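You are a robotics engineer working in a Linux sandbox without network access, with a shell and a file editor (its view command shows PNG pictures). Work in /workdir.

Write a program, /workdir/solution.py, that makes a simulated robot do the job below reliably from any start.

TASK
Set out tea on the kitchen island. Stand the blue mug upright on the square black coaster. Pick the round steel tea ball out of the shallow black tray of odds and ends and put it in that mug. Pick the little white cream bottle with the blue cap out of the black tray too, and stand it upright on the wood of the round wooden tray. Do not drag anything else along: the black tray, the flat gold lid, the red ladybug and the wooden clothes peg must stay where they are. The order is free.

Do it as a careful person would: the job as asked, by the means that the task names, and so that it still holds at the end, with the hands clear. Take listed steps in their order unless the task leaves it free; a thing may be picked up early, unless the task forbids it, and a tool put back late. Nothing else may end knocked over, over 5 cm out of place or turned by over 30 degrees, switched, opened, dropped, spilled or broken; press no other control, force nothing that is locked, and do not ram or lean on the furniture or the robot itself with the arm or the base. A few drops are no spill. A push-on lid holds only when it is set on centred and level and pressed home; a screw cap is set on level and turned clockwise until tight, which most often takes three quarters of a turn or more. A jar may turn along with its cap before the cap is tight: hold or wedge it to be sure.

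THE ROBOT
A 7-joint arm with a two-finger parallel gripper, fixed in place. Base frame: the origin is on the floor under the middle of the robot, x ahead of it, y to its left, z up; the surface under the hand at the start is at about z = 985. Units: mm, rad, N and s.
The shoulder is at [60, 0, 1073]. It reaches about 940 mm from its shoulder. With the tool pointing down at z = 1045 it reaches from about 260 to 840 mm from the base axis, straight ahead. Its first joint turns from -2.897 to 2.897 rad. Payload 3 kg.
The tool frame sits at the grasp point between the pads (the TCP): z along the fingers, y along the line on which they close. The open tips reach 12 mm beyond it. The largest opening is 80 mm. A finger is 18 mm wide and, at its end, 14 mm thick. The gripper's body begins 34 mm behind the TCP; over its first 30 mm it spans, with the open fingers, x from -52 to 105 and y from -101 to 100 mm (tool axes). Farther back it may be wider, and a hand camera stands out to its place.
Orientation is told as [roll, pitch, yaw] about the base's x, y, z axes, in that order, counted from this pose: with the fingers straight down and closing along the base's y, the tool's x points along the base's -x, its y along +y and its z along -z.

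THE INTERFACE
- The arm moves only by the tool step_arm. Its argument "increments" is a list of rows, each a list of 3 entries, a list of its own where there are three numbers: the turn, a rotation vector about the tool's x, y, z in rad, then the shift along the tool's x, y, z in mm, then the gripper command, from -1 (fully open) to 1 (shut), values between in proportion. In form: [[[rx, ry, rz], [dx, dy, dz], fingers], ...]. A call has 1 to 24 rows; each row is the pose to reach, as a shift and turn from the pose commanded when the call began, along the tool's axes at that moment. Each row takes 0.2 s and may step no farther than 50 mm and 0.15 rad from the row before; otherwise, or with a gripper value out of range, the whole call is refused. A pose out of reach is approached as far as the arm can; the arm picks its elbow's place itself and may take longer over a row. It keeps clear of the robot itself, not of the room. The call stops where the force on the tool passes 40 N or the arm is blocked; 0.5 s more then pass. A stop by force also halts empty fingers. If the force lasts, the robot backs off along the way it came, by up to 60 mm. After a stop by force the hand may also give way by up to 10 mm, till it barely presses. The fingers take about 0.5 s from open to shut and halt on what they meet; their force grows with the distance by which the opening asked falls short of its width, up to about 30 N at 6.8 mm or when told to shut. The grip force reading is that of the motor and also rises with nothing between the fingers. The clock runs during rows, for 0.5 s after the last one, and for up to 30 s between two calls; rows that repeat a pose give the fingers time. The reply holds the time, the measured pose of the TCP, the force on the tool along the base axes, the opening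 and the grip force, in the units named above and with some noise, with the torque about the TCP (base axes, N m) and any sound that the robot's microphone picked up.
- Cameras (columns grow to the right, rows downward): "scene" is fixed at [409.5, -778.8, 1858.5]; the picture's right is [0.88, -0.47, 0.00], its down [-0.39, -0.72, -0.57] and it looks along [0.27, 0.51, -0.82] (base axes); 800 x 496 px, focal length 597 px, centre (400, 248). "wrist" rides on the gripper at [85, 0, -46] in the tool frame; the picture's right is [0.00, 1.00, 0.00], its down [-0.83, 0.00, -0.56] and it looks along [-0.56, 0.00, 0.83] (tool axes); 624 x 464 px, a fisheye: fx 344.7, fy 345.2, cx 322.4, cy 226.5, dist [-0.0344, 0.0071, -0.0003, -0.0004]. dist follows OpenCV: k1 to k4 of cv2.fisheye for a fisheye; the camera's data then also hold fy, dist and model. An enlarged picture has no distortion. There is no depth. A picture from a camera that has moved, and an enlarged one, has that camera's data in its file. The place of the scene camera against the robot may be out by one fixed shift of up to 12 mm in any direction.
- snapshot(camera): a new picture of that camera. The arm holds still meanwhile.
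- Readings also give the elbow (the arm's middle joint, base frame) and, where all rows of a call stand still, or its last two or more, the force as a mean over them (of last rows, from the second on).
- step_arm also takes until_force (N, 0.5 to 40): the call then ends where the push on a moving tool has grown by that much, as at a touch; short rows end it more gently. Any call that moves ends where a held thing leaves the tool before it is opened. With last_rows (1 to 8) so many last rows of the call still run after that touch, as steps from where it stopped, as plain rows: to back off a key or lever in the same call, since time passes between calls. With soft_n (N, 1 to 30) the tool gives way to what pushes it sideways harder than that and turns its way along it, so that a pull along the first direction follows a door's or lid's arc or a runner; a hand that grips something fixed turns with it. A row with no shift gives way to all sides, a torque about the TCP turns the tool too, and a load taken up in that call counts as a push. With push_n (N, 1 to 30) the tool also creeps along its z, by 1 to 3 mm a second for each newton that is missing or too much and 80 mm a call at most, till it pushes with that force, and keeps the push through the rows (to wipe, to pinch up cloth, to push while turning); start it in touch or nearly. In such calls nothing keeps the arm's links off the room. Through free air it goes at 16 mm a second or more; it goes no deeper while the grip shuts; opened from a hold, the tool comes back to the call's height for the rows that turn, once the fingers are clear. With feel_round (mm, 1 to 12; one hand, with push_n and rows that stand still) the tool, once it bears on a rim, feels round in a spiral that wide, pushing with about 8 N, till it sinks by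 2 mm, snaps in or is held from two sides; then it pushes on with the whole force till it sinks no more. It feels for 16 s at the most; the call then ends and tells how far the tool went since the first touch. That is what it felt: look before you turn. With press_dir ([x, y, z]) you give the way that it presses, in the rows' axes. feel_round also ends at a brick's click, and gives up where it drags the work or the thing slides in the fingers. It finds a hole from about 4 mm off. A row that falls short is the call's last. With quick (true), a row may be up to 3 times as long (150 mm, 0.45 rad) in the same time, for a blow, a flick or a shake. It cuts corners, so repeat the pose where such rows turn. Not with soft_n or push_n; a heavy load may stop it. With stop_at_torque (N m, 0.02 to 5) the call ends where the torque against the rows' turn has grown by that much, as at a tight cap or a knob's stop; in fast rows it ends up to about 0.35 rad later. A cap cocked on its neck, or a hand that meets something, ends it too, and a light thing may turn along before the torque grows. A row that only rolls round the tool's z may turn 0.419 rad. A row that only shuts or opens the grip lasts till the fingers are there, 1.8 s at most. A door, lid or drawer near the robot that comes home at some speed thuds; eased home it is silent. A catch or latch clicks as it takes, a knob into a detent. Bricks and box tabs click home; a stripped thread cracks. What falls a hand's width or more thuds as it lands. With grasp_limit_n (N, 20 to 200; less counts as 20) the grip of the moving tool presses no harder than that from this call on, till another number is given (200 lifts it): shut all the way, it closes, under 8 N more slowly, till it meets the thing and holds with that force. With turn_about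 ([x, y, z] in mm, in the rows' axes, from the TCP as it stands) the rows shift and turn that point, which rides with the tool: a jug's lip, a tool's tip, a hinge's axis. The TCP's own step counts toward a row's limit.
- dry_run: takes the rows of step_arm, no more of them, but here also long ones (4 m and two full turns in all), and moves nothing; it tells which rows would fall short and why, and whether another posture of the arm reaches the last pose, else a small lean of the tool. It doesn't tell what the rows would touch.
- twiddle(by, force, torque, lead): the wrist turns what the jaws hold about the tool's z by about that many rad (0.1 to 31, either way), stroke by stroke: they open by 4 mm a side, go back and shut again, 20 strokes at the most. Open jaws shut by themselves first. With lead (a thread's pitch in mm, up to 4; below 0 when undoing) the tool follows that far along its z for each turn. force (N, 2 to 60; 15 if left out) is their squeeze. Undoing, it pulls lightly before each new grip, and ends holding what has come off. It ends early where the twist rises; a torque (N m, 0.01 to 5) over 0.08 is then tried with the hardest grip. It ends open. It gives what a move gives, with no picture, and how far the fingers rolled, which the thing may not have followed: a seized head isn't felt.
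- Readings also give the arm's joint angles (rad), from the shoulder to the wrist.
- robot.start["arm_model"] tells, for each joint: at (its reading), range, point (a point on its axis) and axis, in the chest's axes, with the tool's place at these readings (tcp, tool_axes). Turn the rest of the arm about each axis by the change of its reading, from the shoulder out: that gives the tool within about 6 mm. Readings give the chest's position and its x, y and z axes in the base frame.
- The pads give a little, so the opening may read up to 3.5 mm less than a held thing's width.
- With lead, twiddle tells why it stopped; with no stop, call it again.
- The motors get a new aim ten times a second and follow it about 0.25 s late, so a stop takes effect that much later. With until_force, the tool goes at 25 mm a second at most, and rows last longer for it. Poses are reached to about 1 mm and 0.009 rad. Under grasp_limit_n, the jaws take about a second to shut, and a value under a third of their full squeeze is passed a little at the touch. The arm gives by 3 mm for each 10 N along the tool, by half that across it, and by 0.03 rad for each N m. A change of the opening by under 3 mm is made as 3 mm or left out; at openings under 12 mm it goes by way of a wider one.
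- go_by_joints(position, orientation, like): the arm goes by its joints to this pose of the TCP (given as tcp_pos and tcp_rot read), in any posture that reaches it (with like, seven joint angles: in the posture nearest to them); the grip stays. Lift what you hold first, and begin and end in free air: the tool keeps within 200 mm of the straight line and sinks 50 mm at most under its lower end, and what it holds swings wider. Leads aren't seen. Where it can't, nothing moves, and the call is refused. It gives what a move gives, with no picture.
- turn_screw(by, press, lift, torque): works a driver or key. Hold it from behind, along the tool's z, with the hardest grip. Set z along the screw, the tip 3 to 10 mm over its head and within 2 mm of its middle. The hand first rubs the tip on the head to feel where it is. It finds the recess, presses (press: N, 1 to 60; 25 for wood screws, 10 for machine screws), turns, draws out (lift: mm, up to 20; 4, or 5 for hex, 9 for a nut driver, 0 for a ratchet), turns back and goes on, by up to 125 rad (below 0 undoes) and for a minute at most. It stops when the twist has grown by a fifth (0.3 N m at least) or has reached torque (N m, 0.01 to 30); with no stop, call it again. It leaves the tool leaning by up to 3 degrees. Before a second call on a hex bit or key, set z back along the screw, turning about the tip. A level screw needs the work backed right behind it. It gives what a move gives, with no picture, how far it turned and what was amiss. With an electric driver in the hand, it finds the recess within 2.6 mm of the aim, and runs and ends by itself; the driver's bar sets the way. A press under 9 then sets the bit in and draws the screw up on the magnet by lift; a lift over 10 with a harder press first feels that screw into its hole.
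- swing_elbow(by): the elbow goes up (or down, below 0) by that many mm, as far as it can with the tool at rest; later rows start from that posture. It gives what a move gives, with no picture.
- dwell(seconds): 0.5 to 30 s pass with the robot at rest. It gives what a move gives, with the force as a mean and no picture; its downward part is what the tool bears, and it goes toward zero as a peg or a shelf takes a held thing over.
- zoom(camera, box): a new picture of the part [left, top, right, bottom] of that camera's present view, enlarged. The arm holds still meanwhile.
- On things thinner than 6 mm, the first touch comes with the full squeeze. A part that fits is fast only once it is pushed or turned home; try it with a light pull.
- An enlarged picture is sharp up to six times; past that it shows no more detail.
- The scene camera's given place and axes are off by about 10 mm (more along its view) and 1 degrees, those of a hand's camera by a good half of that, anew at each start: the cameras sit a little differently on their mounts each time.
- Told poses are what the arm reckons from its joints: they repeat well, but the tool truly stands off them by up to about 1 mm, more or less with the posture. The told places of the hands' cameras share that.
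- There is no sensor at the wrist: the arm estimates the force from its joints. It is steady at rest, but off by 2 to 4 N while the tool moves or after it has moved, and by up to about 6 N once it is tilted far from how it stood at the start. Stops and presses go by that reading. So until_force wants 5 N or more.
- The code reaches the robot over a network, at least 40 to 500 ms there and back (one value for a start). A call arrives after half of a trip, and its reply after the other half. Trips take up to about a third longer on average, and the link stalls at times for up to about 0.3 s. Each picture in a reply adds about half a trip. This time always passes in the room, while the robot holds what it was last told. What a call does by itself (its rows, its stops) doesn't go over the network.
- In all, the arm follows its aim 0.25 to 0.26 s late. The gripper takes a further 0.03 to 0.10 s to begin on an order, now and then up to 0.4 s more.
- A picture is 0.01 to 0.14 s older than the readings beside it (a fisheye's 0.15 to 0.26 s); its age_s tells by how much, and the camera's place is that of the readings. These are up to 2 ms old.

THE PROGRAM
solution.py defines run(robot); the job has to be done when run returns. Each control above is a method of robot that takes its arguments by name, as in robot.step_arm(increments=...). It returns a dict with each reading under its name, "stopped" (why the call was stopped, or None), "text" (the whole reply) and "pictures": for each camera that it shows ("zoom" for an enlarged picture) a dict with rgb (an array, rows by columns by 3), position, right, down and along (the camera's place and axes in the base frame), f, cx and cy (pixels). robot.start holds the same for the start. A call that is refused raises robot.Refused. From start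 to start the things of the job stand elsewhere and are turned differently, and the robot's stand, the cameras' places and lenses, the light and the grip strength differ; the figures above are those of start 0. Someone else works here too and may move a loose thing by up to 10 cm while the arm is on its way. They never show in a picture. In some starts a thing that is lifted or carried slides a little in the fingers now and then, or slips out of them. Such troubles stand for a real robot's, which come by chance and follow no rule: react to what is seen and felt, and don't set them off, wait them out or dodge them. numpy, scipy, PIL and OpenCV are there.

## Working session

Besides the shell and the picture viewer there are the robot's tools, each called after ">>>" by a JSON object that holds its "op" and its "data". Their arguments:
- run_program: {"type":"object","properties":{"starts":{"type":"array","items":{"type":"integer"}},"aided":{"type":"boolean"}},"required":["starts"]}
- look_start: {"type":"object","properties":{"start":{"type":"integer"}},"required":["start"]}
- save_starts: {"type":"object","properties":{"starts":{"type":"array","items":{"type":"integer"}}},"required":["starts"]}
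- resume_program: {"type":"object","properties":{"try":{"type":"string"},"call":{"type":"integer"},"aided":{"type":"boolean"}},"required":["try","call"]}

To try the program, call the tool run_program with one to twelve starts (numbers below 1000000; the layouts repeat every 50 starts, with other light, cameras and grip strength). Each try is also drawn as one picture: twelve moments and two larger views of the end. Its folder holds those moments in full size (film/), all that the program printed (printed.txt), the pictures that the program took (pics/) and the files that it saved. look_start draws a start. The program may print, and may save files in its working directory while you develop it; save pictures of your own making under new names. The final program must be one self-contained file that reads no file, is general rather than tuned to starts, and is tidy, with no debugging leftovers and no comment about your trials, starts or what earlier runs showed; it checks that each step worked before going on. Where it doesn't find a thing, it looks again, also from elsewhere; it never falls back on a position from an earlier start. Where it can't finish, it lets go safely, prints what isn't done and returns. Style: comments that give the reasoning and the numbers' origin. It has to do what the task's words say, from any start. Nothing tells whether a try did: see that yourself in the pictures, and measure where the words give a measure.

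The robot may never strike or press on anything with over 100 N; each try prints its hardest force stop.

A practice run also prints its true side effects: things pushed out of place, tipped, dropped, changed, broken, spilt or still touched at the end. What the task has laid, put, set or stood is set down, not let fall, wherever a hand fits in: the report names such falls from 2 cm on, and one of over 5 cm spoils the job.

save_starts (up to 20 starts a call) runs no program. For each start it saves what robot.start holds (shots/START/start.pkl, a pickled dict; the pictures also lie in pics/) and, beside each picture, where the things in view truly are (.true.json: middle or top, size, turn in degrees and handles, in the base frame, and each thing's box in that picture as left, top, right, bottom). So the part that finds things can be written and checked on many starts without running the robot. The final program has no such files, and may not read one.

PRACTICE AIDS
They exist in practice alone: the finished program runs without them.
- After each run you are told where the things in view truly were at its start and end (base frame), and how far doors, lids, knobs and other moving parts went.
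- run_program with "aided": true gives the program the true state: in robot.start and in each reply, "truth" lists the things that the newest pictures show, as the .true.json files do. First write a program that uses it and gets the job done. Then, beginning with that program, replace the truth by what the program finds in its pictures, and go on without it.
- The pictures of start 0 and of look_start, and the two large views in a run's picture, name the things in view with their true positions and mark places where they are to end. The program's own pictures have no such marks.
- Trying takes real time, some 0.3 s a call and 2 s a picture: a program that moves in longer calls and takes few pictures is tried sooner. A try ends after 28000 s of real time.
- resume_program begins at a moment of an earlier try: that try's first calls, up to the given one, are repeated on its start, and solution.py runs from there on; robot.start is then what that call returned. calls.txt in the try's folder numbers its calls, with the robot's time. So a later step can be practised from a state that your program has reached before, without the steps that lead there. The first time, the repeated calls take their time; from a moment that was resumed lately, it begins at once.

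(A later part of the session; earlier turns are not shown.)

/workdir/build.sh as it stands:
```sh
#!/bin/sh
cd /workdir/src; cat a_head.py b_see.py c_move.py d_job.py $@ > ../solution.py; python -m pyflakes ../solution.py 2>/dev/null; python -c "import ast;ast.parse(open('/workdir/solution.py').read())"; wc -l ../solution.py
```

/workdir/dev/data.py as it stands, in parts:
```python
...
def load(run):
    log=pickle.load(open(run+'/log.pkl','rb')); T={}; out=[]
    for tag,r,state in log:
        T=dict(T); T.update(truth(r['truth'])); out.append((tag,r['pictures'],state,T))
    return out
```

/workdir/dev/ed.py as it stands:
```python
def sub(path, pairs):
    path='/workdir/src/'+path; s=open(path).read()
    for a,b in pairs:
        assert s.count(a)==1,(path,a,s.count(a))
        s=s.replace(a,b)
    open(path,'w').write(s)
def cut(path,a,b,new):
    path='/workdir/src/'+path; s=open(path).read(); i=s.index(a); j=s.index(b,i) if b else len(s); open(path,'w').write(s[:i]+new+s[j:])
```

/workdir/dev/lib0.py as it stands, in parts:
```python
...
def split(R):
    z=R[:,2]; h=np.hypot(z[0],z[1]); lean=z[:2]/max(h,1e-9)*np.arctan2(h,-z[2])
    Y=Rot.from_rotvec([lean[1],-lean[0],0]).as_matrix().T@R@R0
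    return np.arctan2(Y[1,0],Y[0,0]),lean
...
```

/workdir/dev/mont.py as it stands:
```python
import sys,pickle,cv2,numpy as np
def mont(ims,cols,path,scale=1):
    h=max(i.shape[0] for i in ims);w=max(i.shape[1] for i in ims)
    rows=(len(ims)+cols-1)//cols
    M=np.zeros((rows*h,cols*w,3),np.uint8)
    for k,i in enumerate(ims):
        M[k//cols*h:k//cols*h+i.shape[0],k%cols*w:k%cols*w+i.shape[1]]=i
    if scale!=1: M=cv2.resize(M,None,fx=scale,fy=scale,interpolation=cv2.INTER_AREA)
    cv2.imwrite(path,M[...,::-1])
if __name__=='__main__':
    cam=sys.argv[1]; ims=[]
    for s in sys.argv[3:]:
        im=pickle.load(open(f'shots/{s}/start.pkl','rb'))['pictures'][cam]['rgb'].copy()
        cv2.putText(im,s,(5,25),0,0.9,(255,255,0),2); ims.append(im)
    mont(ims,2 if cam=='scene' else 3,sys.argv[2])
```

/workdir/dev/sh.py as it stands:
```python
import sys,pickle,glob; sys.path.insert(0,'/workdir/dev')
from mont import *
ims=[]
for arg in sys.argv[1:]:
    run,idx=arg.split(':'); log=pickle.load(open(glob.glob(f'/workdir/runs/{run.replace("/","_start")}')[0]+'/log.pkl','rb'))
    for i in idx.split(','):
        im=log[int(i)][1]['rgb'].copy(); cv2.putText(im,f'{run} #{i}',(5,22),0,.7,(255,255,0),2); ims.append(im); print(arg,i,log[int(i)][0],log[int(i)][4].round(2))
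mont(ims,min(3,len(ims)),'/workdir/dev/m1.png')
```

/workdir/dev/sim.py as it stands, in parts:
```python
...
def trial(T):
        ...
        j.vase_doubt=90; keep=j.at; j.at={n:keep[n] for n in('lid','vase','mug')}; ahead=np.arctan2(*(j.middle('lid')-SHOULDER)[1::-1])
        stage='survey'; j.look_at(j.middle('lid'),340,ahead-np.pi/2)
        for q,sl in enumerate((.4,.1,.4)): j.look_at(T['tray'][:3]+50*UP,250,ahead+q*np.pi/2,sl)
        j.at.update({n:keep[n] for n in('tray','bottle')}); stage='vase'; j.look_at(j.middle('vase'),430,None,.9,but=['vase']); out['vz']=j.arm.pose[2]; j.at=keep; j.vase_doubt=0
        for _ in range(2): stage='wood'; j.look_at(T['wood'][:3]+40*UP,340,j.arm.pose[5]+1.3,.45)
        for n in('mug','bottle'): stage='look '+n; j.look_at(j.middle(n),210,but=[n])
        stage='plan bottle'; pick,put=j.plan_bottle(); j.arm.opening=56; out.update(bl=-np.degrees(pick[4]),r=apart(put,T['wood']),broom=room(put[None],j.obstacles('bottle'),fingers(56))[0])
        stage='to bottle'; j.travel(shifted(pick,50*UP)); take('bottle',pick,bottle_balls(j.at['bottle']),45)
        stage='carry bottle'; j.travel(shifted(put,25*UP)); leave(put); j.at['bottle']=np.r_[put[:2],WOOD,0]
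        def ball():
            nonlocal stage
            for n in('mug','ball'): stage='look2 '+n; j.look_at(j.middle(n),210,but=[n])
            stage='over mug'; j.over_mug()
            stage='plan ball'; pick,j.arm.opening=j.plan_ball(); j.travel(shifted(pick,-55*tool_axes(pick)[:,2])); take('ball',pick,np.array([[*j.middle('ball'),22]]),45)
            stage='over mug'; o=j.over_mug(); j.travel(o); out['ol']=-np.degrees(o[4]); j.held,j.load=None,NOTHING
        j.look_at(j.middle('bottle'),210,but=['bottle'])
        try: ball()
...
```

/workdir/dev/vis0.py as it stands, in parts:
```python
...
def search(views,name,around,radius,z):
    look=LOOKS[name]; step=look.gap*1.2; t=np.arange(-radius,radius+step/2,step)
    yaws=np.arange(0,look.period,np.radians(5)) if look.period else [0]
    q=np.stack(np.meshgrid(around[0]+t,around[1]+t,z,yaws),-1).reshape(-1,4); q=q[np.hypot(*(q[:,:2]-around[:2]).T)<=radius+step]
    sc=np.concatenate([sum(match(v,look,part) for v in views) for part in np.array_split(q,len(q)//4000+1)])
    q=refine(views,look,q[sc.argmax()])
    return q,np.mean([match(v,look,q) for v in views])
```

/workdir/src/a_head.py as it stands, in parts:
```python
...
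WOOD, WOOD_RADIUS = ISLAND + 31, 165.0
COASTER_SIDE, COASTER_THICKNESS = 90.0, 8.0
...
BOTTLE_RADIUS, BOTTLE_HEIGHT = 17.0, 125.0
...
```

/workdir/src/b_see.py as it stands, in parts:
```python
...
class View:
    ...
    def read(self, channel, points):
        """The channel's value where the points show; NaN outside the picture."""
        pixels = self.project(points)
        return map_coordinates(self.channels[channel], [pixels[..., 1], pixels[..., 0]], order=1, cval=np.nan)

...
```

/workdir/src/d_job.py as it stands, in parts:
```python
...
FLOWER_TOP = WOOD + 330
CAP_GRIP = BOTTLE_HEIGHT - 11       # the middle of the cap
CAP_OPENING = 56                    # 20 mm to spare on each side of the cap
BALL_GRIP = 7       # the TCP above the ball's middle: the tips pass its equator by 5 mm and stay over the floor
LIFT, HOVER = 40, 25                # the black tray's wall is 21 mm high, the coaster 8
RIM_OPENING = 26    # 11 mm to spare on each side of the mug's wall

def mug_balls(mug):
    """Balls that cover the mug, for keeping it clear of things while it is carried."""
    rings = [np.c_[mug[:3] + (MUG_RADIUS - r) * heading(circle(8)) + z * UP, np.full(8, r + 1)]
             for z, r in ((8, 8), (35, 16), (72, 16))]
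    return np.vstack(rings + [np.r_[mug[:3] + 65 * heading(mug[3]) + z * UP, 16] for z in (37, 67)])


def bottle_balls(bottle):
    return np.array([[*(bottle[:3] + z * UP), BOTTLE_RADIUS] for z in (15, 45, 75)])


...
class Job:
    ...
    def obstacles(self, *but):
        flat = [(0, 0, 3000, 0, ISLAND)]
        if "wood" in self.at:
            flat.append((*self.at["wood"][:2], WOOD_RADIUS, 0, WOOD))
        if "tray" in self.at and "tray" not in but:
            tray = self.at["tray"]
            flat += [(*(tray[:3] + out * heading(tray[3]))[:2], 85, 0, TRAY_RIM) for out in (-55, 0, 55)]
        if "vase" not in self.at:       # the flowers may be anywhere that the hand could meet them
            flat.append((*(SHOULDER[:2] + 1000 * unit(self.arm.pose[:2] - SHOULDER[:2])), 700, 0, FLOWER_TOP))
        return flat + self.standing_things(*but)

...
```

```bash
cd /workdir; python dev/sh.py 018/3:25,13,24 018/18:23 018/66:27 018/15:23
```

```text
018/3:25,13,24 25 hover [0.02 0.   0.03]
018/3:25,13,24 13 hover [0.02 0.   0.03]
018/3:25,13,24 24 lifted [0.02 0.   0.03]
018/18:23 23 hover [ 0.1   0.   -0.03]
018/66:27 27 hover [ 0.06  0.   -0.02]
018/15:23 23 hover [ 0.08  0.   -0.04]
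```

View /workdir/dev/m1.png

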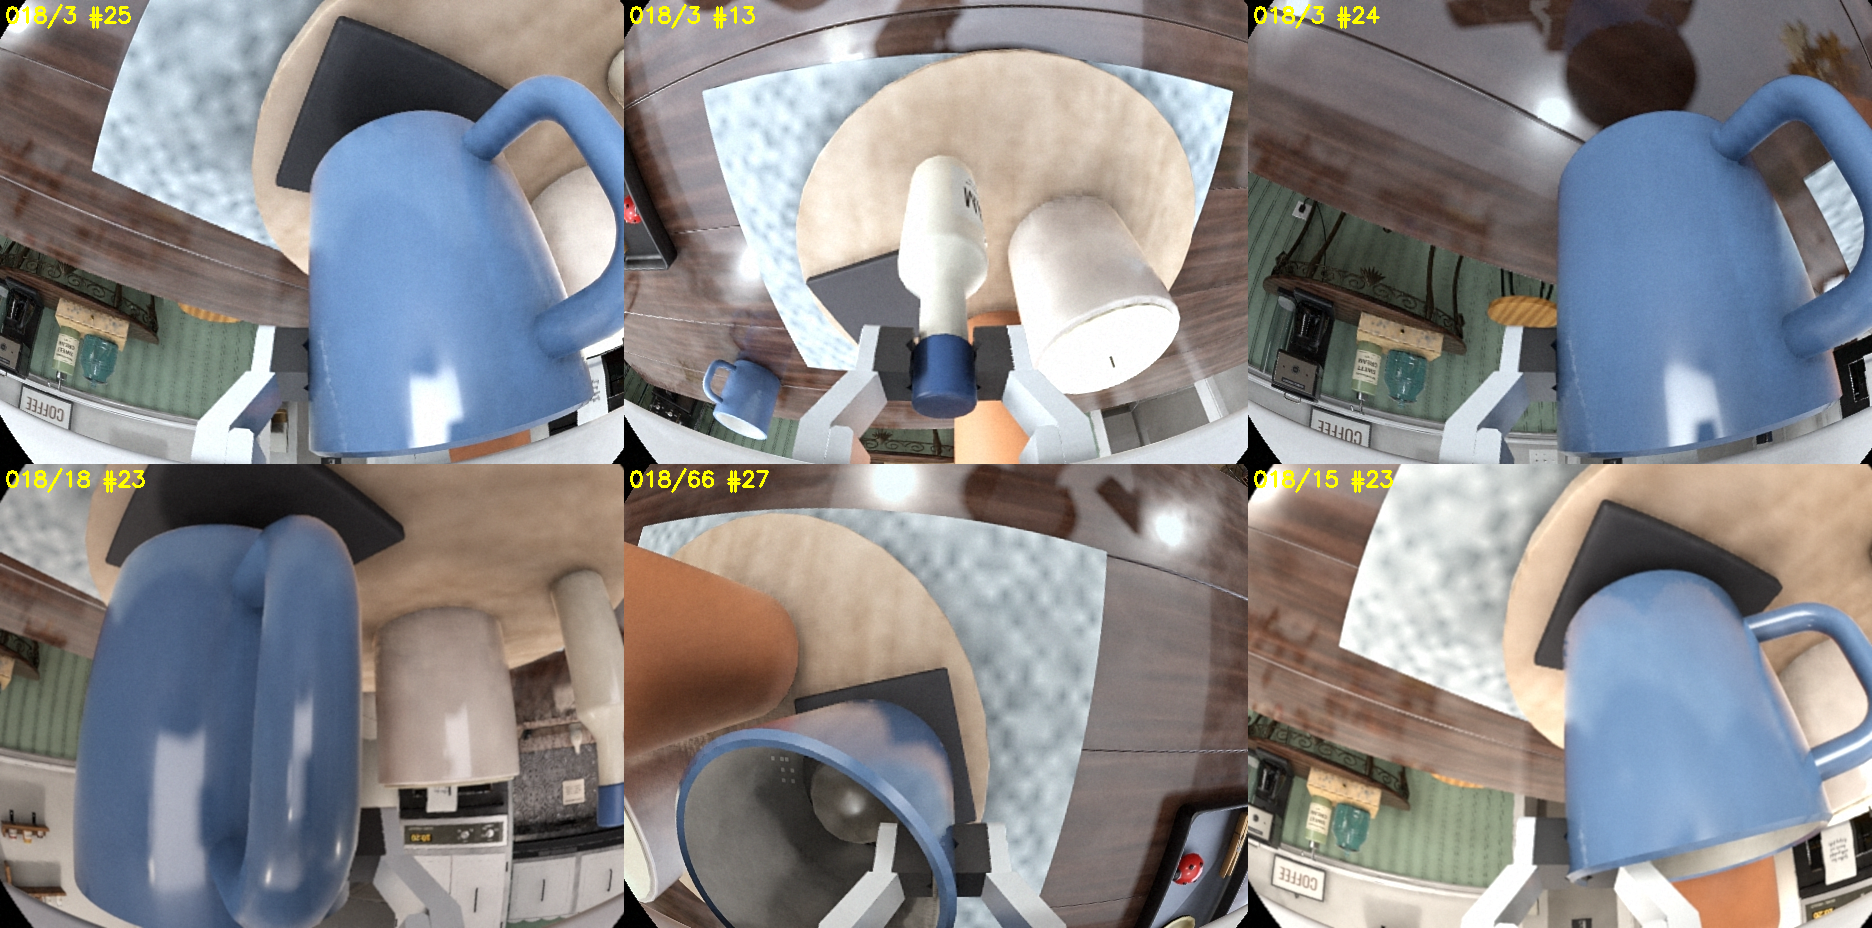

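```bash
cd /workdir/dev; cat > e2.py <<'E'
from ed import *
sub('d_job.py',[
('''CAP_GRIP = BOTTLE_HEIGHT - 11       # the middle of the cap
''','''CAP_GRIP = BOTTLE_HEIGHT - 17       # low on the cap, with the tips beside the neck, so that a slide loses nothing
'''),
('''LIFT, HOVER = 40, 25                # the black tray's wall is 21 mm high, the coaster 8
''','''LIFT, HOVER = 40, 30                # the black tray's wall is 21 mm high, the coaster 8
SAG = 10                            # extra room under a carried thing, as it may slide down in the fingers
'''),
('for z, r in ((8, 8), (35, 16), (72, 16))]','for z, r in ((8 - SAG, 8), (10, 8), (35, 16), (72, 16))]'),
('for z in (15, 45, 75)])','for z in (BOTTLE_RADIUS - SAG, 30, 52, 75)])'),
('''            flat.append((*self.at["wood"][:2], WOOD_RADIUS, 0, WOOD))
''','''            flat.append((*self.at["wood"][:2], WOOD_RADIUS, 0, WOOD))
        if "coaster" in self.at:
            coaster = self.at["coaster"]
            flat.append((*coaster[:2], COASTER_SIDE / np.sqrt(2), 0, coaster[2] + COASTER_THICKNESS))
'''),
])
E
python e2.py; OMP_NUM_THREADS=1 python sim.py 0 60 | cut -c1-130; cd ..; ./build.sh z_dev.py
```

```text
53 carry bottle: no free way for the arm yaw -139 d co 559 mug 561 vz 1380 bl 55 r 117 broom 38 path 4667 cpu 6.0
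59 of 60
1246 ../solution.py
```

```bash
cd /workdir/dev; sed -i 's/shifted(put,25\*UP)/shifted(put,HOVER*UP)/g' sim.py; cat > summ.py <<'E'
import sys,glob,re,pickle,numpy as np
for d in sorted(glob.glob(f'/workdir/runs/{sys.argv[1]}_start*'),key=lambda s:int(s.split('start')[-1])):
    t=open(d+'/out.txt').read().split('\n'); log=pickle.load(open(d+'/log.pkl','rb')); T=log[-1][2]; at=log[-1][5]
    out=d.split('/')[-1]+' pics %d'%len(log)
    if {'mug','coaster','ball','bottle','wood'}<=T.keys(): out+=' mug %.1f tilt %d z %d | ball %.0f z %d | bottle r %.0f z %d tilt %d |'%(np.hypot(*(T['mug']-T['coaster'])[:2]),T['mug'][4],T['mug'][2],np.hypot(*(T['ball']-T['mug'])[:2]),T['ball'][2]-T['mug'][2],np.hypot(*(T['bottle']-T['wood'])[:2]),T['bottle'][2],T['bottle'][4])
    for n in('vase','candle'):
        if n in T and n in at: out+=' %s %.0f'%(n,np.hypot(*(T[n][:2]-at[n][:2])))
    print(out,[l for l in t if l.startswith(('Tea','Not'))])
    for i,l in enumerate(t):
        show=l.startswith(('Trou','Surv','Stop','Trace')) or 'Error' in l or 'TEXT' in l or ('~' in l and 'ball' not in l and not l.endswith('tilt 0'))
        if l.startswith('REL'):
            m=re.search(r'\[(.*)\] tilt (\d+)',l); show=not m or np.abs(np.array(m[1].split(),float)).max()>4 or (int(m[2])>4 and 'ball' not in l)
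        if l.startswith('Trou'): l=l.replace('the arm was stopped: stopped in','').split('; the comm')[0]+' <'+[x for x in t[:i] if x.startswith(('#','REL'))][-1][:40]
        if show: print('      ',l[:150])
E
```

```text
(no output)
```

>>> {"op": "run_program", "data": {"starts": [9,50,51,52,54,56,58,60,61,62,63,69], "aided": true}}

```text
start 9: the program ran to its end; ended at 237 s after 94 calls; force stops 0; side effects: none; picture: runs/019_start9/film.png
truly, at the start (base frame, mm): mug middle [741.0, 580.0, 1031.0], turned -11.0 degrees; slate coaster middle [237.0, 554.0, 1020.0], turned -48.0 degrees; tea ball middle [419.0, 288.0, 1009.0], turned 45.0 degrees; miniature bottle middle [471.0, 353.0, 1051.0], turned 45.0 degrees; wooden turntable tray middle [229.0, 664.0, 1002.0], turned 41.0 degrees; canning lid middle [376.0, 244.0, 990.0], turned 45.0 degrees; ladybug magnet middle [428.0, 336.0, 998.0], turned 45.0 degrees; clothes peg middle [487.0, 298.0, 994.0], turned 45.0 degrees; black drip tray middle [419.0, 288.0, 997.0], turned 45.0 degrees; dried flower bunch middle [285.0, 706.0, 1182.0], turned 41.0 degrees
truly, at the end (base frame, mm): mug middle [258.0, 553.0, 1070.0], turned -5.0 degrees; slate coaster middle [237.0, 554.0, 1020.0], turned -48.0 degrees; miniature bottle middle [106.0, 614.0, 1078.0], turned -145.0 degrees; wooden turntable tray middle [229.0, 664.0, 1002.0], turned 41.0 degrees; canning lid middle [376.0, 244.0, 990.0], turned 45.0 degrees; ladybug magnet middle [428.0, 336.0, 998.0], turned 45.0 degrees; clothes peg middle [487.0, 298.0, 994.0], turned 45.0 degrees; black drip tray middle [419.0, 288.0, 997.0], turned 45.0 degrees; dried flower bunch middle [285.0, 706.0, 1182.0], turned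 41.0 degrees; jar candle middle [180.0, 675.0, 1063.0], turned 41.0 degrees; orange vase middle [285.0, 706.0, 1107.0], turned 41.0 degrees; woven place mat middle [250.0, 655.0, 986.0], turned 41.0 degrees

start 50: the program ran to its end; ended at 265 s after 106 calls; force stops 0; side effects: none; picture: runs/019_start50/film.png
truly, at the start (base frame, mm): mug middle [651.0, -605.0, 1031.0], turned -11.0 degrees; slate coaster middle [771.0, -309.0, 1020.0], turned -29.0 degrees; tea ball middle [458.0, -415.0, 1009.0], turned -45.0 degrees; miniature bottle middle [523.0, -466.0, 1051.0], turned -45.0 degrees; wooden turntable tray middle [834.0, -224.0, 1002.0], turned -49.0 degrees; canning lid middle [414.0, -371.0, 990.0], turned -45.0 degrees; ladybug magnet middle [506.0, -423.0, 998.0], turned -45.0 degrees; clothes peg middle [468.0, -482.0, 994.0], turned -45.0 degrees; black drip tray middle [458.0, -415.0, 997.0], turned -45.0 degrees
truly, at the end (base frame, mm): mug middle [781.0, -292.0, 1070.0], turned 58.0 degrees; slate coaster middle [771.0, -308.0, 1020.0], turned -29.0 degrees; tea ball middle [766.0, -318.0, 1048.0], turned -95.0 degrees; miniature bottle middle [726.0, -184.0, 1078.0], turned 165.0 degrees; wooden turntable tray middle [834.0, -224.0, 1002.0], turned -49.0 degrees; canning lid middle [414.0, -371.0, 990.0], turned -45.0 degrees; ladybug magnet middle [506.0, -423.0, 998.0], turned -45.0 degrees; clothes peg middle [468.0, -482.0, 994.0], turned -45.0 degrees; black drip tray middle [458.0, -415.0, 997.0], turned -45.0 degrees
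truly, parts that move: right island drawer slides from 0 (shut) to 360 (open) mm: 0 at the start, 0 to 0 on the way, 0 at the end

start 51: the program ran to its end; ended at 276 s after 112 calls; force stops 0; side effects: none; picture: runs/019_start51/film.png
truly, at the start (base frame, mm): mug middle [896.0, 25.0, 1031.0], turned 149.0 degrees; slate coaster middle [646.0, 417.0, 1020.0], turned 16.0 degrees; tea ball middle [500.0, 121.0, 1009.0], turned 0.0 degrees; miniature bottle middle [583.0, 131.0, 1051.0], turned 0.0 degrees; wooden turntable tray middle [631.0, 522.0, 1002.0], turned -4.0 degrees; canning lid middle [438.0, 121.0, 990.0], turned 0.0 degrees; ladybug magnet middle [540.0, 149.0, 998.0], turned 0.0 degrees; clothes peg middle [555.0, 81.0, 994.0], turned 0.0 degrees; black drip tray middle [500.0, 121.0, 997.0], turned 0.0 degrees
truly, at the end (base frame, mm): mug middle [629.0, 420.0, 1070.0], turned 176.0 degrees; slate coaster middle [646.0, 417.0, 1020.0], turned 16.0 degrees; tea ball middle [659.0, 410.0, 1047.0], turned -175.0 degrees; miniature bottle middle [530.0, 482.0, 1078.0], turned -170.0 degrees; wooden turntable tray middle [631.0, 522.0, 1002.0], turned -4.0 degrees; canning lid middle [438.0, 121.0, 990.0], turned 0.0 degrees; ladybug magnet middle [539.0, 151.0, 998.0], turned 1.0 degrees; clothes peg middle [553.0, 70.0, 994.0], turned -1.0 degrees; black drip tray middle [500.0, 122.0, 997.0], turned 1.0 degrees; dried flower bunch middle [701.0, 512.0, 1182.0], turned -4.0 degrees
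truly, parts that move: right island drawer slides from 0 (shut) to 360 (open) mm: 0 at the start, 0 to 0 on the way, 0 at the end

start 52: the program ran to its end; ended at 225 s after 96 calls; force stops 0; side effects: none; picture: runs/019_start52/film.png
truly, at the start (base frame, mm): mug middle [342.0, 526.0, 1031.0], turned -154.0 degrees; slate coaster middle [138.0, 599.0, 1020.0], turned 61.0 degrees; tea ball middle [244.0, 286.0, 1009.0], turned 45.0 degrees; miniature bottle middle [296.0, 352.0, 1051.0], turned 45.0 degrees; wooden turntable tray middle [54.0, 663.0, 1002.0], turned 41.0 degrees; canning lid middle [200.0, 243.0, 990.0], turned 45.0 degrees; ladybug magnet middle [252.0, 334.0, 998.0], turned 45.0 degrees; clothes peg middle [311.0, 297.0, 994.0], turned 45.0 degrees; black drip tray middle [244.0, 286.0, 997.0], turned 45.0 degrees; dried flower bunch middle [110.0, 705.0, 1182.0], turned 41.0 degrees
truly, at the end (base frame, mm): mug middle [121.0, 591.0, 1070.0], turned -153.0 degrees; slate coaster middle [138.0, 599.0, 1020.0], turned 61.0 degrees; miniature bottle middle [1.0, 559.0, 1078.0], turned -105.0 degrees; wooden turntable tray middle [54.0, 663.0, 1002.0], turned 41.0 degrees; canning lid middle [200.0, 243.0, 990.0], turned 45.0 degrees; ladybug magnet middle [252.0, 334.0, 998.0], turned 45.0 degrees; clothes peg middle [311.0, 297.0, 994.0], turned 45.0 degrees; black drip tray middle [244.0, 286.0, 997.0], turned 45.0 degrees; dried flower bunch middle [110.0, 705.0, 1182.0], turned 41.0 degrees; orange vase middle [110.0, 705.0, 1107.0], turned 41.0 degrees; jar candle middle [5.0, 673.0, 1063.0], turned 41.0 degrees; woven place mat middle [74.0, 654.0, 986.0], turned 41.0 degrees
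truly, parts that move: right island drawer slides from 0 (shut) to 360 (open) mm: 0 at the start, 0 to 0 on the way, 0 at the end

start 54: the program ran to its end; ended at 261 s after 110 calls; force stops 0; side effects: none; picture: runs/019_start54/film.png
truly, at the start (base frame, mm): mug middle [821.0, 71.0, 1031.0], turned 115.0 degrees; slate coaster middle [596.0, 329.0, 1020.0], turned 16.0 degrees; tea ball middle [450.0, 33.0, 1009.0], turned 0.0 degrees; miniature bottle middle [533.0, 43.0, 1051.0], turned 0.0 degrees; wooden turntable tray middle [581.0, 434.0, 1002.0], turned -4.0 degrees; canning lid middle [388.0, 33.0, 990.0], turned 0.0 degrees; ladybug magnet middle [490.0, 61.0, 998.0], turned 0.0 degrees; clothes peg middle [505.0, -7.0, 994.0], turned 0.0 degrees; black drip tray middle [450.0, 33.0, 997.0], turned 0.0 degrees
truly, at the end (base frame, mm): mug middle [588.0, 346.0, 1070.0], turned 114.0 degrees; slate coaster middle [596.0, 330.0, 1020.0], turned 16.0 degrees; miniature bottle middle [478.0, 395.0, 1078.0], turned -130.0 degrees; wooden turntable tray middle [581.0, 434.0, 1002.0], turned -4.0 degrees; canning lid middle [388.0, 33.0, 990.0], turned 0.0 degrees; ladybug magnet middle [490.0, 61.0, 998.0], turned 0.0 degrees; clothes peg middle [505.0, -7.0, 994.0], turned 0.0 degrees; black drip tray middle [450.0, 33.0, 997.0], turned 0.0 degrees; dried flower bunch middle [651.0, 424.0, 1182.0], turned -4.0 degrees; orange vase middle [651.0, 424.0, 1107.0], turned -4.0 degrees; jar candle middle [554.0, 476.0, 1063.0], turned -4.0 degrees; woven place mat middle [590.0, 413.0, 986.0], turned -4.0 degrees
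truly, parts that move: right island drawer slides from 0 (shut) to 360 (open) mm: 0 at the start, 0 to 0 on the way, 0 at the end

start 56: the program ran to its end; ended at 203 s after 89 calls; force stops 0; side effects: none; picture: runs/019_start56/film.png
truly, at the start (base frame, mm): mug middle [564.0, 371.0, 1031.0], turned 31.0 degrees; slate coaster middle [142.0, 604.0, 1020.0], turned 61.0 degrees; tea ball middle [248.0, 291.0, 1009.0], turned 45.0 degrees; miniature bottle middle [300.0, 356.0, 1051.0], turned 45.0 degrees; wooden turntable tray middle [58.0, 667.0, 1002.0], turned 41.0 degrees; canning lid middle [204.0, 247.0, 990.0], turned 45.0 degrees; ladybug magnet middle [257.0, 339.0, 998.0], turned 45.0 degrees; clothes peg middle [315.0, 301.0, 994.0], turned 45.0 degrees; black drip tray middle [248.0, 291.0, 997.0], turned 45.0 degrees; dried flower bunch middle [114.0, 709.0, 1182.0], turned 41.0 degrees; jar candle middle [9.0, 677.0, 1063.0], turned 41.0 degrees; orange vase middle [114.0, 709.0, 1107.0], turned 41.0 degrees
truly, at the end (base frame, mm): mug middle [153.0, 618.0, 1070.0], turned 52.0 degrees; slate coaster middle [142.0, 603.0, 1020.0], turned 61.0 degrees; tea ball middle [144.0, 618.0, 1052.0], turned 36.0 degrees; miniature bottle middle [17.0, 567.0, 1078.0], turned -45.0 degrees; wooden turntable tray middle [58.0, 667.0, 1002.0], turned 41.0 degrees; canning lid middle [204.0, 247.0, 990.0], turned 45.0 degrees; ladybug magnet middle [257.0, 339.0, 998.0], turned 45.0 degrees; clothes peg middle [315.0, 301.0, 994.0], turned 45.0 degrees; black drip tray middle [248.0, 291.0, 997.0], turned 45.0 degrees; dried flower bunch middle [114.0, 709.0, 1182.0], turned 41.0 degrees; orange vase middle [114.0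, 709.0, 1107.0], turned 41.0 degrees; jar candle middle [9.0, 677.0, 1063.0], turned 41.0 degrees; woven place mat middle [79.0, 658.0, 986.0], turned 41.0 degrees
truly, parts that move: right island drawer slides from 0 (shut) to 360 (open) mm: 0 at the start, 0 to 0 on the way, 0 at the end; left island drawer slides from 0 (shut) to 360 (open) mm: 0 at the start, 0 to 0 on the way, 0 at the end

start 58: the program ran to its end; ended at 785 s after 365 calls; force stops 0; side effects: none; picture: runs/019_start58/film.png
truly, at the start (base frame, mm): mug middle [624.0, 283.0, 1031.0], turned -86.0 degrees; slate coaster middle [247.0, 620.0, 1020.0], turned -42.0 degrees; tea ball middle [429.0, 330.0, 1009.0], turned 45.0 degrees; miniature bottle middle [480.0, 395.0, 1051.0], turned 45.0 degrees; wooden turntable tray middle [238.0, 706.0, 1002.0], turned 41.0 degrees; canning lid middle [385.0, 286.0, 990.0], turned 45.0 degrees; ladybug magnet middle [437.0, 378.0, 998.0], turned 45.0 degrees; clothes peg middle [496.0, 340.0, 994.0], turned 45.0 degrees; black drip tray middle [429.0, 330.0, 997.0], turned 45.0 degrees
truly, at the end (base frame, mm): mug middle [285.0, 557.0, 1065.0], turned -86.0 degrees; slate coaster middle [246.0, 621.0, 1020.0], turned -42.0 degrees; tea ball middle [291.0, 570.0, 1045.0], turned 35.0 degrees; miniature bottle middle [138.0, 636.0, 1078.0], turned 105.0 degrees; wooden turntable tray middle [238.0, 706.0, 1002.0], turned 41.0 degrees; canning lid middle [385.0, 286.0, 990.0], turned 45.0 degrees; ladybug magnet middle [437.0, 378.0, 998.0], turned 45.0 degrees; clothes peg middle [496.0, 340.0, 994.0], turned 45.0 degrees; black drip tray middle [429.0, 330.0, 997.0], turned 45.0 degrees; dried flower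 bunch middle [294.0, 748.0, 1182.0], turned 41.0 degrees; jar candle middle [189.0, 717.0, 1063.0], turned 41.0 degrees; orange vase middle [294.0, 748.0, 1107.0], turned 41.0 degrees; woven place mat middle [259.0, 697.0, 986.0], turned 41.0 degrees

start 60: the program ran to its end; ended at 475 s after 175 calls; force stops 0; side effects: mug tipped; picture: runs/019_start60/film.png
truly, at the start (base frame, mm): mug middle [576.0, 703.0, 1031.0], turned -90.0 degrees; slate coaster middle [336.0, 798.0, 1020.0], turned 61.0 degrees; tea ball middle [443.0, 485.0, 1009.0], turned 45.0 degrees; miniature bottle middle [494.0, 551.0, 1051.0], turned 45.0 degrees; wooden turntable tray middle [252.0, 861.0, 1002.0], turned 41.0 degrees; canning lid middle [399.0, 441.0, 990.0], turned 45.0 degrees; ladybug magnet middle [451.0, 533.0, 998.0], turned 45.0 degrees; clothes peg middle [510.0, 496.0, 994.0], turned 45.0 degrees; black drip tray middle [443.0, 485.0, 997.0], turned 45.0 degrees
truly, at the end (base frame, mm): mug middle [440.0, 686.0, 1018.0], turned -145.0 degrees; slate coaster middle [336.0, 798.0, 1020.0], turned 61.0 degrees; tea ball middle [466.0, 676.0, 1008.0], turned 57.0 degrees; miniature bottle middle [172.0, 791.0, 1078.0], turned -26.0 degrees; wooden turntable tray middle [252.0, 861.0, 1002.0], turned 41.0 degrees; canning lid middle [399.0, 441.0, 990.0], turned 45.0 degrees; ladybug magnet middle [462.0, 556.0, 998.0], turned 69.0 degrees; clothes peg middle [510.0, 496.0, 994.0], turned 45.0 degrees; black drip tray middle [443.0, 485.0, 997.0], turned 45.0 degrees

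start 61: the program ran to its end; ended at 198 s after 91 calls; force stops 0; side effects: none; picture: runs/019_start61/film.png
truly, at the start (base frame, mm): mug middle [774.0, -54.0, 1031.0], turned -33.0 degrees; slate coaster middle [596.0, 462.0, 1020.0], turned 16.0 degrees; tea ball middle [450.0, 166.0, 1009.0], turned 0.0 degrees; miniature bottle middle [533.0, 176.0, 1051.0], turned 0.0 degrees; wooden turntable tray middle [581.0, 567.0, 1002.0], turned -4.0 degrees; canning lid middle [388.0, 166.0, 990.0], turned 0.0 degrees; ladybug magnet middle [490.0, 194.0, 998.0], turned 0.0 degrees; clothes peg middle [505.0, 126.0, 994.0], turned 0.0 degrees; black drip tray middle [450.0, 166.0, 997.0], turned 0.0 degrees
truly, at the end (base frame, mm): mug middle [616.0, 463.0, 1070.0], turned -4.0 degrees; slate coaster middle [596.0, 462.0, 1020.0], turned 16.0 degrees; miniature bottle middle [482.0, 527.0, 1078.0], turned -170.0 degrees; wooden turntable tray middle [581.0, 567.0, 1002.0], turned -4.0 degrees; canning lid middle [388.0, 166.0, 990.0], turned 0.0 degrees; ladybug magnet middle [490.0, 194.0, 998.0], turned 0.0 degrees; clothes peg middle [505.0, 126.0, 994.0], turned 0.0 degrees; black drip tray middle [450.0, 166.0, 997.0], turned 0.0 degrees; dried flower bunch middle [651.0, 557.0, 1182.0], turned -4.0 degrees; jar candle middle [554.0, 609.0, 1063.0], turned -4.0 degrees

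start 62: the program ran to its end; ended at 264 s after 94 calls; force stops 0; side effects: none; picture: runs/019_start62/film.png
truly, at the start (base frame, mm): mug middle [837.0, -302.0, 1031.0], turned 17.0 degrees; slate coaster middle [596.0, 138.0, 1020.0], turned 16.0 degrees; tea ball middle [450.0, -158.0, 1009.0], turned 0.0 degrees; miniature bottle middle [533.0, -148.0, 1051.0], turned 0.0 degrees; wooden turntable tray middle [581.0, 243.0, 1002.0], turned -4.0 degrees; canning lid middle [388.0, -158.0, 990.0], turned 0.0 degrees; ladybug magnet middle [490.0, -130.0, 998.0], turned 0.0 degrees; clothes peg middle [505.0, -198.0, 994.0], turned 0.0 degrees; black drip tray middle [450.0, -158.0, 997.0], turned 0.0 degrees; dried flower bunch middle [651.0, 233.0, 1182.0], turned -4.0 degrees; orange vase middle [651.0, 233.0, 1107.0], turned -4.0 degrees; jar candle middle [554.0, 285.0, 1063.0], turned -4.0 degrees
truly, at the end (base frame, mm): mug middle [594.0, 158.0, 1070.0], turned 95.0 degrees; slate coaster middle [596.0, 138.0, 1020.0], turned 16.0 degrees; tea ball middle [597.0, 146.0, 1050.0], turned 12.0 degrees; miniature bottle middle [480.0, 203.0, 1078.0], turned -150.0 degrees; wooden turntable tray middle [581.0, 243.0, 1002.0], turned -4.0 degrees; canning lid middle [388.0, -158.0, 990.0], turned 0.0 degrees; ladybug magnet middle [490.0, -130.0, 998.0], turned 0.0 degrees; clothes peg middle [505.0, -198.0, 994.0], turned 0.0 degrees; black drip tray middle [450.0, -158.0, 997.0], turned 0.0 degrees; dried flower bunch middle [651.0, 233.0, 1182.0], turned -4.0 degrees; orange vase middle [651.0, 233.0, 1107.0], turned -4.0 degrees; jar candle middle [554.0, 285.0, 1063.0], turned -4.0 degrees; woven place mat middle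 [590.0, 222.0, 986.0], turned -4.0 degrees

start 63: the program ran to its end; ended at 350 s after 133 calls; force stops 0; side effects: none; picture: runs/019_start63/film.png
truly, at the start (base frame, mm): mug middle [731.0, 332.0, 1031.0], turned -65.0 degrees; slate coaster middle [408.0, 577.0, 1020.0], turned 61.0 degrees; tea ball middle [514.0, 264.0, 1009.0], turned 45.0 degrees; miniature bottle middle [566.0, 330.0, 1051.0], turned 45.0 degrees; wooden turntable tray middle [324.0, 640.0, 1002.0], turned 41.0 degrees; canning lid middle [470.0, 220.0, 990.0], turned 45.0 degrees; ladybug magnet middle [523.0, 312.0, 998.0], turned 45.0 degrees; clothes peg middle [581.0, 274.0, 994.0], turned 45.0 degrees; black drip tray middle [514.0, 264.0, 997.0], turned 45.0 degrees
truly, at the end (base frame, mm): mug middle [416.0, 559.0, 1070.0], turned -64.0 degrees; slate coaster middle [408.0, 577.0, 1020.0], turned 61.0 degrees; miniature bottle middle [276.0, 540.0, 1078.0], turned -115.0 degrees; wooden turntable tray middle [324.0, 640.0, 1002.0], turned 41.0 degrees; canning lid middle [470.0, 220.0, 990.0], turned 45.0 degrees; ladybug magnet middle [523.0, 312.0, 998.0], turned 45.0 degrees; clothes peg middle [581.0, 274.0, 994.0], turned 45.0 degrees; black drip tray middle [514.0, 264.0, 997.0], turned 45.0 degrees; dried flower bunch middle [380.0, 682.0, 1182.0], turned 41.0 degrees; jar candle middle [275.0, 651.0, 1063.0], turned 41.0 degrees; orange vase middle [380.0, 682.0, 1107.0], turned 41.0 degrees; woven place mat middle [344.0, 631.0, 986.0], turned 41.0 degrees

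start 69: the program ran to its end; ended at 241 s after 98 calls; force stops 0; side effects: none; picture: runs/019_start69/film.png
truly, at the start (base frame, mm): mug middle [884.0, -335.0, 1031.0], turned -125.0 degrees; slate coaster middle [646.0, 33.0, 1020.0], turned 16.0 degrees; tea ball middle [500.0, -263.0, 1009.0], turned 0.0 degrees; miniature bottle middle [583.0, -253.0, 1051.0], turned 0.0 degrees; wooden turntable tray middle [631.0, 138.0, 1002.0], turned -4.0 degrees; canning lid middle [438.0, -263.0, 990.0], turned 0.0 degrees; ladybug magnet middle [540.0, -235.0, 998.0], turned 0.0 degrees; clothes peg middle [555.0, -303.0, 994.0], turned 0.0 degrees; black drip tray middle [500.0, -263.0, 997.0], turned 0.0 degrees; dried flower bunch middle [701.0, 128.0, 1182.0], turned -4.0 degrees
truly, at the end (base frame, mm): mug middle [645.0, 15.0, 1070.0], turned -93.0 degrees; slate coaster middle [647.0, 33.0, 1020.0], turned 16.0 degrees; miniature bottle middle [512.0, 179.0, 1078.0], turned -171.0 degrees; wooden turntable tray middle [632.0, 138.0, 1002.0], turned -4.0 degrees; canning lid middle [438.0, -263.0, 990.0], turned 0.0 degrees; ladybug magnet middle [540.0, -235.0, 998.0], turned 0.0 degrees; clothes peg middle [555.0, -303.0, 994.0], turned 0.0 degrees; black drip tray middle [500.0, -263.0, 997.0], turned 0.0 degrees; dried flower bunch middle [701.0, 128.0, 1182.0], turned -4.0 degrees; jar candle middle [604.0, 179.0, 1063.0], turned -4.0 degrees; orange vase middle [701.0, 128.0, 1107.0], turned -4.0 degrees; woven place mat middle [640.0, 117.0, 986.0], turned -4.0 degrees
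```

```bash
cd /workdir; python dev/summ.py 019
```

```text
019_start9 pics 30 mug 1.7 tilt 0 z 1024 | ball 9 z 4 | bottle r 133 z 1016 tilt 0 | vase 0 candle 2 ['Tea is set out.']
       REL #23 mug hover lean 34 w 6.0 [1. 1. 7.] tilt 4
019_start50 pics 35 mug 0.6 tilt 0 z 1024 | ball 11 z 4 | bottle r 115 z 1016 tilt 0 | vase 1 candle 1 ['Tea is set out.']
019_start51 pics 37 mug 3.0 tilt 0 z 1024 | ball 14 z 3 | bottle r 109 z 1016 tilt 0 | vase 1 candle 1 ['Tea is set out.']
       Trouble:  row 8: the held thing left the tool <REL #17 ball lifted lean -0 w 39.8 [0. 0
019_start52 pics 32 mug 0.9 tilt 0 z 1024 | ball 6 z 6 | bottle r 117 z 1016 tilt 0 | vase 3 candle 2 ['Tea is set out.']
019_start54 pics 37 mug 1.8 tilt 0 z 1024 | ball 17 z 8 | bottle r 110 z 1016 tilt 0 | vase 1 candle 3 ['Tea is set out.']
           TEXT time_s: 226.3 | tcp_pos: [475.4, 297.0, 1192.2] | tcp_rot: [-0.002, 0.526, -2.621] | ft_force: [-1.8, -1.4, 1.3] | wrist_torque: [0.07, -0.15
       Trouble: the arm fell short of its aim <#31 look_at<locate<ball_is_in [ 514.  28
019_start56 pics 30 mug 1.1 tilt 0 z 1024 | ball 16 z 8 | bottle r 108 z 1016 tilt 0 | vase 1 candle 1 ['Tea is set out.']
019_start58 pics 143 mug 58.3 tilt 13 z 1004 | ball 10 z 21 | bottle r 122 z 1016 tilt 0 | vase 3 candle 2 ['Not done: the mug on the coaster.']
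          ~ mug [ 37. -46. -20.] z 1004.0 tilt 13
       Trouble: the mug is no longer where it was <#52 confirm<set_mug<achieve [ 322.  547.
       Trouble: the mug is no longer where it was <#56 confirm<set_mug<achieve [ 322.  548.
       Trouble: the mug is no longer where it was <#60 confirm<set_mug<achieve [ 322.  547.
       Trouble: the mug is no longer where it was <#64 confirm<set_mug<achieve [ 321.  547.
       Trouble: the mug is no longer where it was <#68 confirm<set_mug<achieve [ 321.  548.
       Trouble: the mug is no longer where it was <#72 confirm<set_mug<achieve [ 321.  546.
       Trouble: the mug is no longer where it was <#76 confirm<set_mug<achieve [ 323.  547.
       Trouble: the mug is no longer where it was <#80 confirm<set_mug<achieve [ 322.  546.
       Trouble: the mug is no longer where it was <#84 confirm<set_mug<achieve [ 322.  547.
       Trouble: the mug is no longer where it was <#88 confirm<set_mug<achieve [ 320.  547.
       Trouble: the mug is no longer where it was <#92 confirm<set_mug<achieve [ 321.  548.
       Trouble: the mug is no longer where it was <#98 confirm<set_mug<achieve [ 321.  548.
       Trouble: the mug is no longer where it was <#102 confirm<set_mug<achieve [ 322.  547
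       Trouble: the mug is no longer where it was <#106 confirm<set_mug<achieve [ 322.  546
       Trouble: the mug is no longer where it was <#110 confirm<set_mug<achieve [ 322.  546
       Trouble: the mug is no longer where it was <#114 confirm<set_mug<achieve [ 321.  547
       Trouble: the mug is no longer where it was <#118 confirm<set_mug<achieve [ 323.  546
       Trouble: the mug is no longer where it was <#122 confirm<set_mug<achieve [ 322.  547
       Trouble: the mug is no longer where it was <#126 confirm<set_mug<achieve [ 322.  547
       Trouble: the mug is no longer where it was <#130 confirm<set_mug<achieve [ 322.  548
       Trouble: the mug is no longer where it was <#134 confirm<set_mug<achieve [ 322.  547
       Trouble: the mug is no longer where it was <#138 confirm<set_mug<achieve [ 322.  547
       Trouble: the mug is no longer where it was <#142 confirm<set_mug<achieve [ 321.  546
019_start60 pics 61 mug 156.7 tilt 91 z 954 | ball 23 z 34 | bottle r 106 z 1016 tilt 0 | vase 2 candle 1 ['Not done: the tea ball in the mug; the mug on the coaster.']
       Trouble:  row 6: the held thing left the tool <REL #17 ball lifted lean 0 w 40.3 [-1.  
       Trouble:  row 8: the held thing left the tool <REL #28 mug lifted lean 34 w 6.2 [-1.  2
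          ~ mug [-120.  -24.  -31.] z 954.0 tilt 91
       Trouble: the mug is not to be seen <#34 look_at<locate<mug_is_set [ 447.  51
       Trouble: the mug is not to be seen <#41 look_at<locate<locate_mug [ 446.  51
       Trouble: the mug is not to be seen <#47 look_at<locate<mug_is_set [ 447.  51
       Trouble: the mug is not to be seen <#54 look_at<locate<locate_mug [ 446.  51
       Trouble: the mug is not to be seen <#60 look_at<locate<mug_is_set [ 447.  51
019_start61 pics 30 mug 2.4 tilt 0 z 1024 | ball 2 z 6 | bottle r 107 z 1016 tilt 0 | vase 1 candle 1 ['Tea is set out.']
019_start62 pics 31 mug 0.6 tilt 0 z 1024 | ball 8 z 6 | bottle r 109 z 1016 tilt 0 | vase 1 candle 1 ['Tea is set out.']
       REL #23 mug hover lean 20 w 5.4 [ 1. -2.  6.] tilt 2
019_start63 pics 46 mug 0.7 tilt 0 z 1024 | ball 15 z 8 | bottle r 111 z 1016 tilt 0 | vase 1 candle 1 ['Tea is set out.']
       Trouble: the ball is not to be seen <#39 look_at<locate<ball_is_in [ 791.  32
019_start69 pics 32 mug 1.8 tilt 0 z 1024 | ball 8 z 4 | bottle r 127 z 1016 tilt 0 | vase 0 candle 0 ['Tea is set out.']
```

```bash
cd /workdir; grep -n -B14 -A14 "~ mug \[ 37" runs/019_start58/out.txt | cut -c1-150; echo; grep -n "~" runs/019_start58/out.txt; grep -c . runs/019_start58/out.txt; sed -n '/^#2[0-9]/,/^#49/p' runs/019_start58/out.txt | grep -E "^#|REL|find" | cut -c1-110 | head -60
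```

```text
136-    find coaster 0.40 err [0.4 0.  0. ] NO
137-#44 look_at<mug_is_set<achieve [ 350.  584. 1215.] [ -0.  30. -20.] t 275.3
138-    find coaster 0.42 err [ 28.9 -36.7   0. ] 
139-#45 look_at<locate<locate_mug [ 329.  574. 1239.] [  0.  30. -30.] t 277.4
140-    find mug 1.00 err [ 0.9 -0.3  0. ] 
141-    handle -2.0
142-#46 confirm<set_mug<achieve [ 278.  600. 1150.] [ -0. -10.  60.] t 283.6
143-    find mug 0.98 err [ 0.2 -0.4  0. ] 
144-    arm [279.6, 603.3, 1090.2] w 6.1 F [-3.3, 2.0, 3.0] 
145-REL #47 mug lifted lean 10 w 5.8 [-0. -2.  0.] tilt 2
146-REL #48 mug hover lean 10 w 5.8 [-0. -2.  1.] tilt 2
147-    arm [305.9, 566.4, 1092.1] w 5.8 F [0.4, 1.2, 1.1] stopped in row 11: the force on the tool changed by as much 
148-    arm [305.6, 566.4, 1092.1] w 5.8 F [-1.3, 0.2, -0.6] stopped in row 3: the force on the tool changed by as much a
149-    arm [305.8, 566.3, 1092.2] w 25.8 F [-0.7, 0.0, 1.6] 
150:   ~ mug [ 37. -46. -20.] z 1004.0 tilt 13
151-   ~ ball [ 42. -52.  -5.] z 1025.0 tilt 13
152-#49 look_at<locate<mug_is_set [ 330.  565. 1244.] [  0.  30. -20.] t 306.5
153-    find mug 0.93 err [ 7.3 -6.8 20. ] 
154-#50 look_at<mug_is_set<achieve [ 199.  585. 1230.] [ -0. -20.   0.] t 310.8
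155-    find coaster 0.75 err [0.2 0.  0. ] 
156-#51 look_at<locate<locate_mug [ 348.  560. 1243.] [  0.  30. -10.] t 314.8
157-    find mug 1.00 err [ 7.8 -7.5 12. ] 
158-    handle -1.0
159-#52 confirm<set_mug<achieve [ 322.  547. 1142.] [  0. -10.  60.] t 320.1
160-    find mug 0.45 err [ 9.4 -6.  12. ] NO
161-Trouble: the mug is no longer where it was
162-#53 look_at<locate<mug_is_set [ 348.  559. 1235.] [  0.  30. -10.] t 326.4
163-    find mug 1.00 err [ 7.1 -6.8 12. ] 
164-#54 look_at<mug_is_set<achieve [ 170.  608. 1231.] [  0. -20.  10.] t 330.7

46:   ~ bottle [-342.  240.   27.] z 1016.0 tilt 0
58:   ~ ball [196. -28. 109.] z 1098.0 tilt 0
65:   ~ ball [   0.    0. -107.] z 991.0 tilt 0
83:   ~ mug [-376.  318.   39.] z 1024.0 tilt 0
84:   ~ ball [-377.  317.   39.] z 1030.0 tilt 0
102:   ~ mug [-9. 10.  0.] z 1024.0 tilt 0
103:   ~ ball [-8. 11.  0.] z 1030.0 tilt 0
119:   ~ mug [ 9. -8.  0.] z 1024.0 tilt 0
120:   ~ ball [ 9. -8.  0.] z 1030.0 tilt 0
150:   ~ mug [ 37. -46. -20.] z 1004.0 tilt 13
151:   ~ ball [ 42. -52.  -5.] z 1025.0 tilt 13
389
#20 look_at<locate<locate_mug [ 571.  282. 1204.] [ -1.  30. 200.] t 128.0
    find mug 1.00 err [ 1.4 -0.9  0. ] 
#21 confirm<set_mug<achieve [ 655.  280. 1112.] [ -0. -10.  60.] t 136.1
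    find mug 0.96 err [1.8 0.8 0. ] 
REL #22 mug lifted lean 10 w 5.8 [-0. -2. -0.] tilt 2
REL #23 mug hover lean 10 w 5.8 [ 1. -3.  0.] tilt 2
#24 look_at<locate<mug_is_set [ 191.  611. 1244.] [ -0.  30. 189.] t 165.0
    find mug 1.00 err [ 0.5 -1.1  0. ] 
#25 look_at<mug_is_set<achieve [ 140.  601. 1216.] [ -0.  30. 190.] t 167.2
    find coaster 0.39 err [0.5 0.5 0. ] NO
#26 look_at<mug_is_set<achieve [ 210.  518. 1216.] [  0.  30. 250.] t 170.9
    find coaster 0.43 err [-8.9  9.   0. ] 
#27 look_at<locate<locate_mug [ 227.  565. 1243.] [  0.  30. 250.] t 173.0
    find mug 1.00 err [ 0.6 -1.1  0. ] 
#28 confirm<set_mug<achieve [ 273.  592. 1151.] [  0. -10.  50.] t 183.1
    find mug 0.98 err [ 0.3 -1.5  0. ] 
REL #29 mug lifted lean 10 w 5.4 [-1. -2.  2.] tilt 2
REL #30 mug hover lean 10 w 5.4 [ 1. -2.  2.] tilt 2
#31 look_at<locate<mug_is_set [ 194.  592. 1244.] [ -0.  30. 220.] t 210.0
    find mug 1.00 err [ 1.3 -0.6  0. ] 
#32 look_at<mug_is_set<achieve [ 155.  559. 1215.] [  0.  30. 220.] t 212.1
    find coaster 0.47 err [0.3 0.1 0. ] 
#33 look_at<locate<locate_mug [ 194.  592. 1243.] [  0.  30. 220.] t 214.2
    find mug 1.00 err [ 1.1 -1.1  0. ] 
#34 confirm<set_mug<achieve [ 265.  602. 1151.] [ -0. -10.  50.] t 223.6
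    find mug 1.00 err [ 0.3 -0.5  0. ] 
REL #35 mug lifted lean 10 w 5.4 [-1. -3.  1.] tilt 2
REL #36 mug hover lean 10 w 5.4 [-1. -3.  1.] tilt 2
#37 look_at<locate<mug_is_set [ 190.  611. 1243.] [ -0.  30. 190.] t 250.1
    find mug 1.00 err [ 1.  -0.7  0. ] 
#38 look_at<mug_is_set<achieve [ 140.  602. 1216.] [ -0.  30. 190.] t 252.2
    find coaster 0.39 err [ 7.3 -6.3  0. ] NO
#39 look_at<mug_is_set<achieve [ 210.  519. 1216.] [ -0.  30. 250.] t 255.8
    find coaster 0.41 err [ 0.2 -0.1  0. ] 
#40 look_at<locate<bottle_is_set [ 119.  581. 1258.] [  0.  30. 250.] t 258.1
    find bottle 1.00 err [ 0.5 -0.6  0. ] 
#41 look_at<locate<locate_mug [ 228.  567. 1244.] [  0.  30. 250.] t 260.4
    find mug 1.00 err [ 1.1 -0.7  0. ] 
    find ball 0.86 err [ 1.1 -1.   0. ] 
#42 look_at<locate<mug_is_set [ 227.  568. 1244.] [  0.  30. 250.] t 262.3
    find mug 1.00 err [ 0.8 -0.6  0. ] 
#43 look_at<mug_is_set<achieve [ 211.  518. 1215.] [ -0.  30. 250.] t 264.5
    find coaster 0.40 err [0.4 0.  0. ] NO
#44 look_at<mug_is_set<achieve [ 350.  584. 1215.] [ -0.  30. -20.] t 275.3
    find coaster 0.42 err [ 28.9 -36.7   0. ] 
#45 look_at<locate<locate_mug [ 329.  574. 1239.] [  0.  30. -30.] t 277.4
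    find mug 1.00 err [ 0.9 -0.3  0. ] 
#46 confirm<set_mug<achieve [ 278.  600. 1150.] [ -0. -10.  60.] t 283.6
    find mug 0.98 err [ 0.2 -0.4  0. ] 
REL #47 mug lifted lean 10 w 5.8 [-0. -2.  0.] tilt 2
REL #48 mug hover lean 10 w 5.8 [-0. -2.  1.] tilt 2
#49 look_at<locate<mug_is_set [ 330.  565. 1244.] [  0.  30. -20.] t 306.5
```

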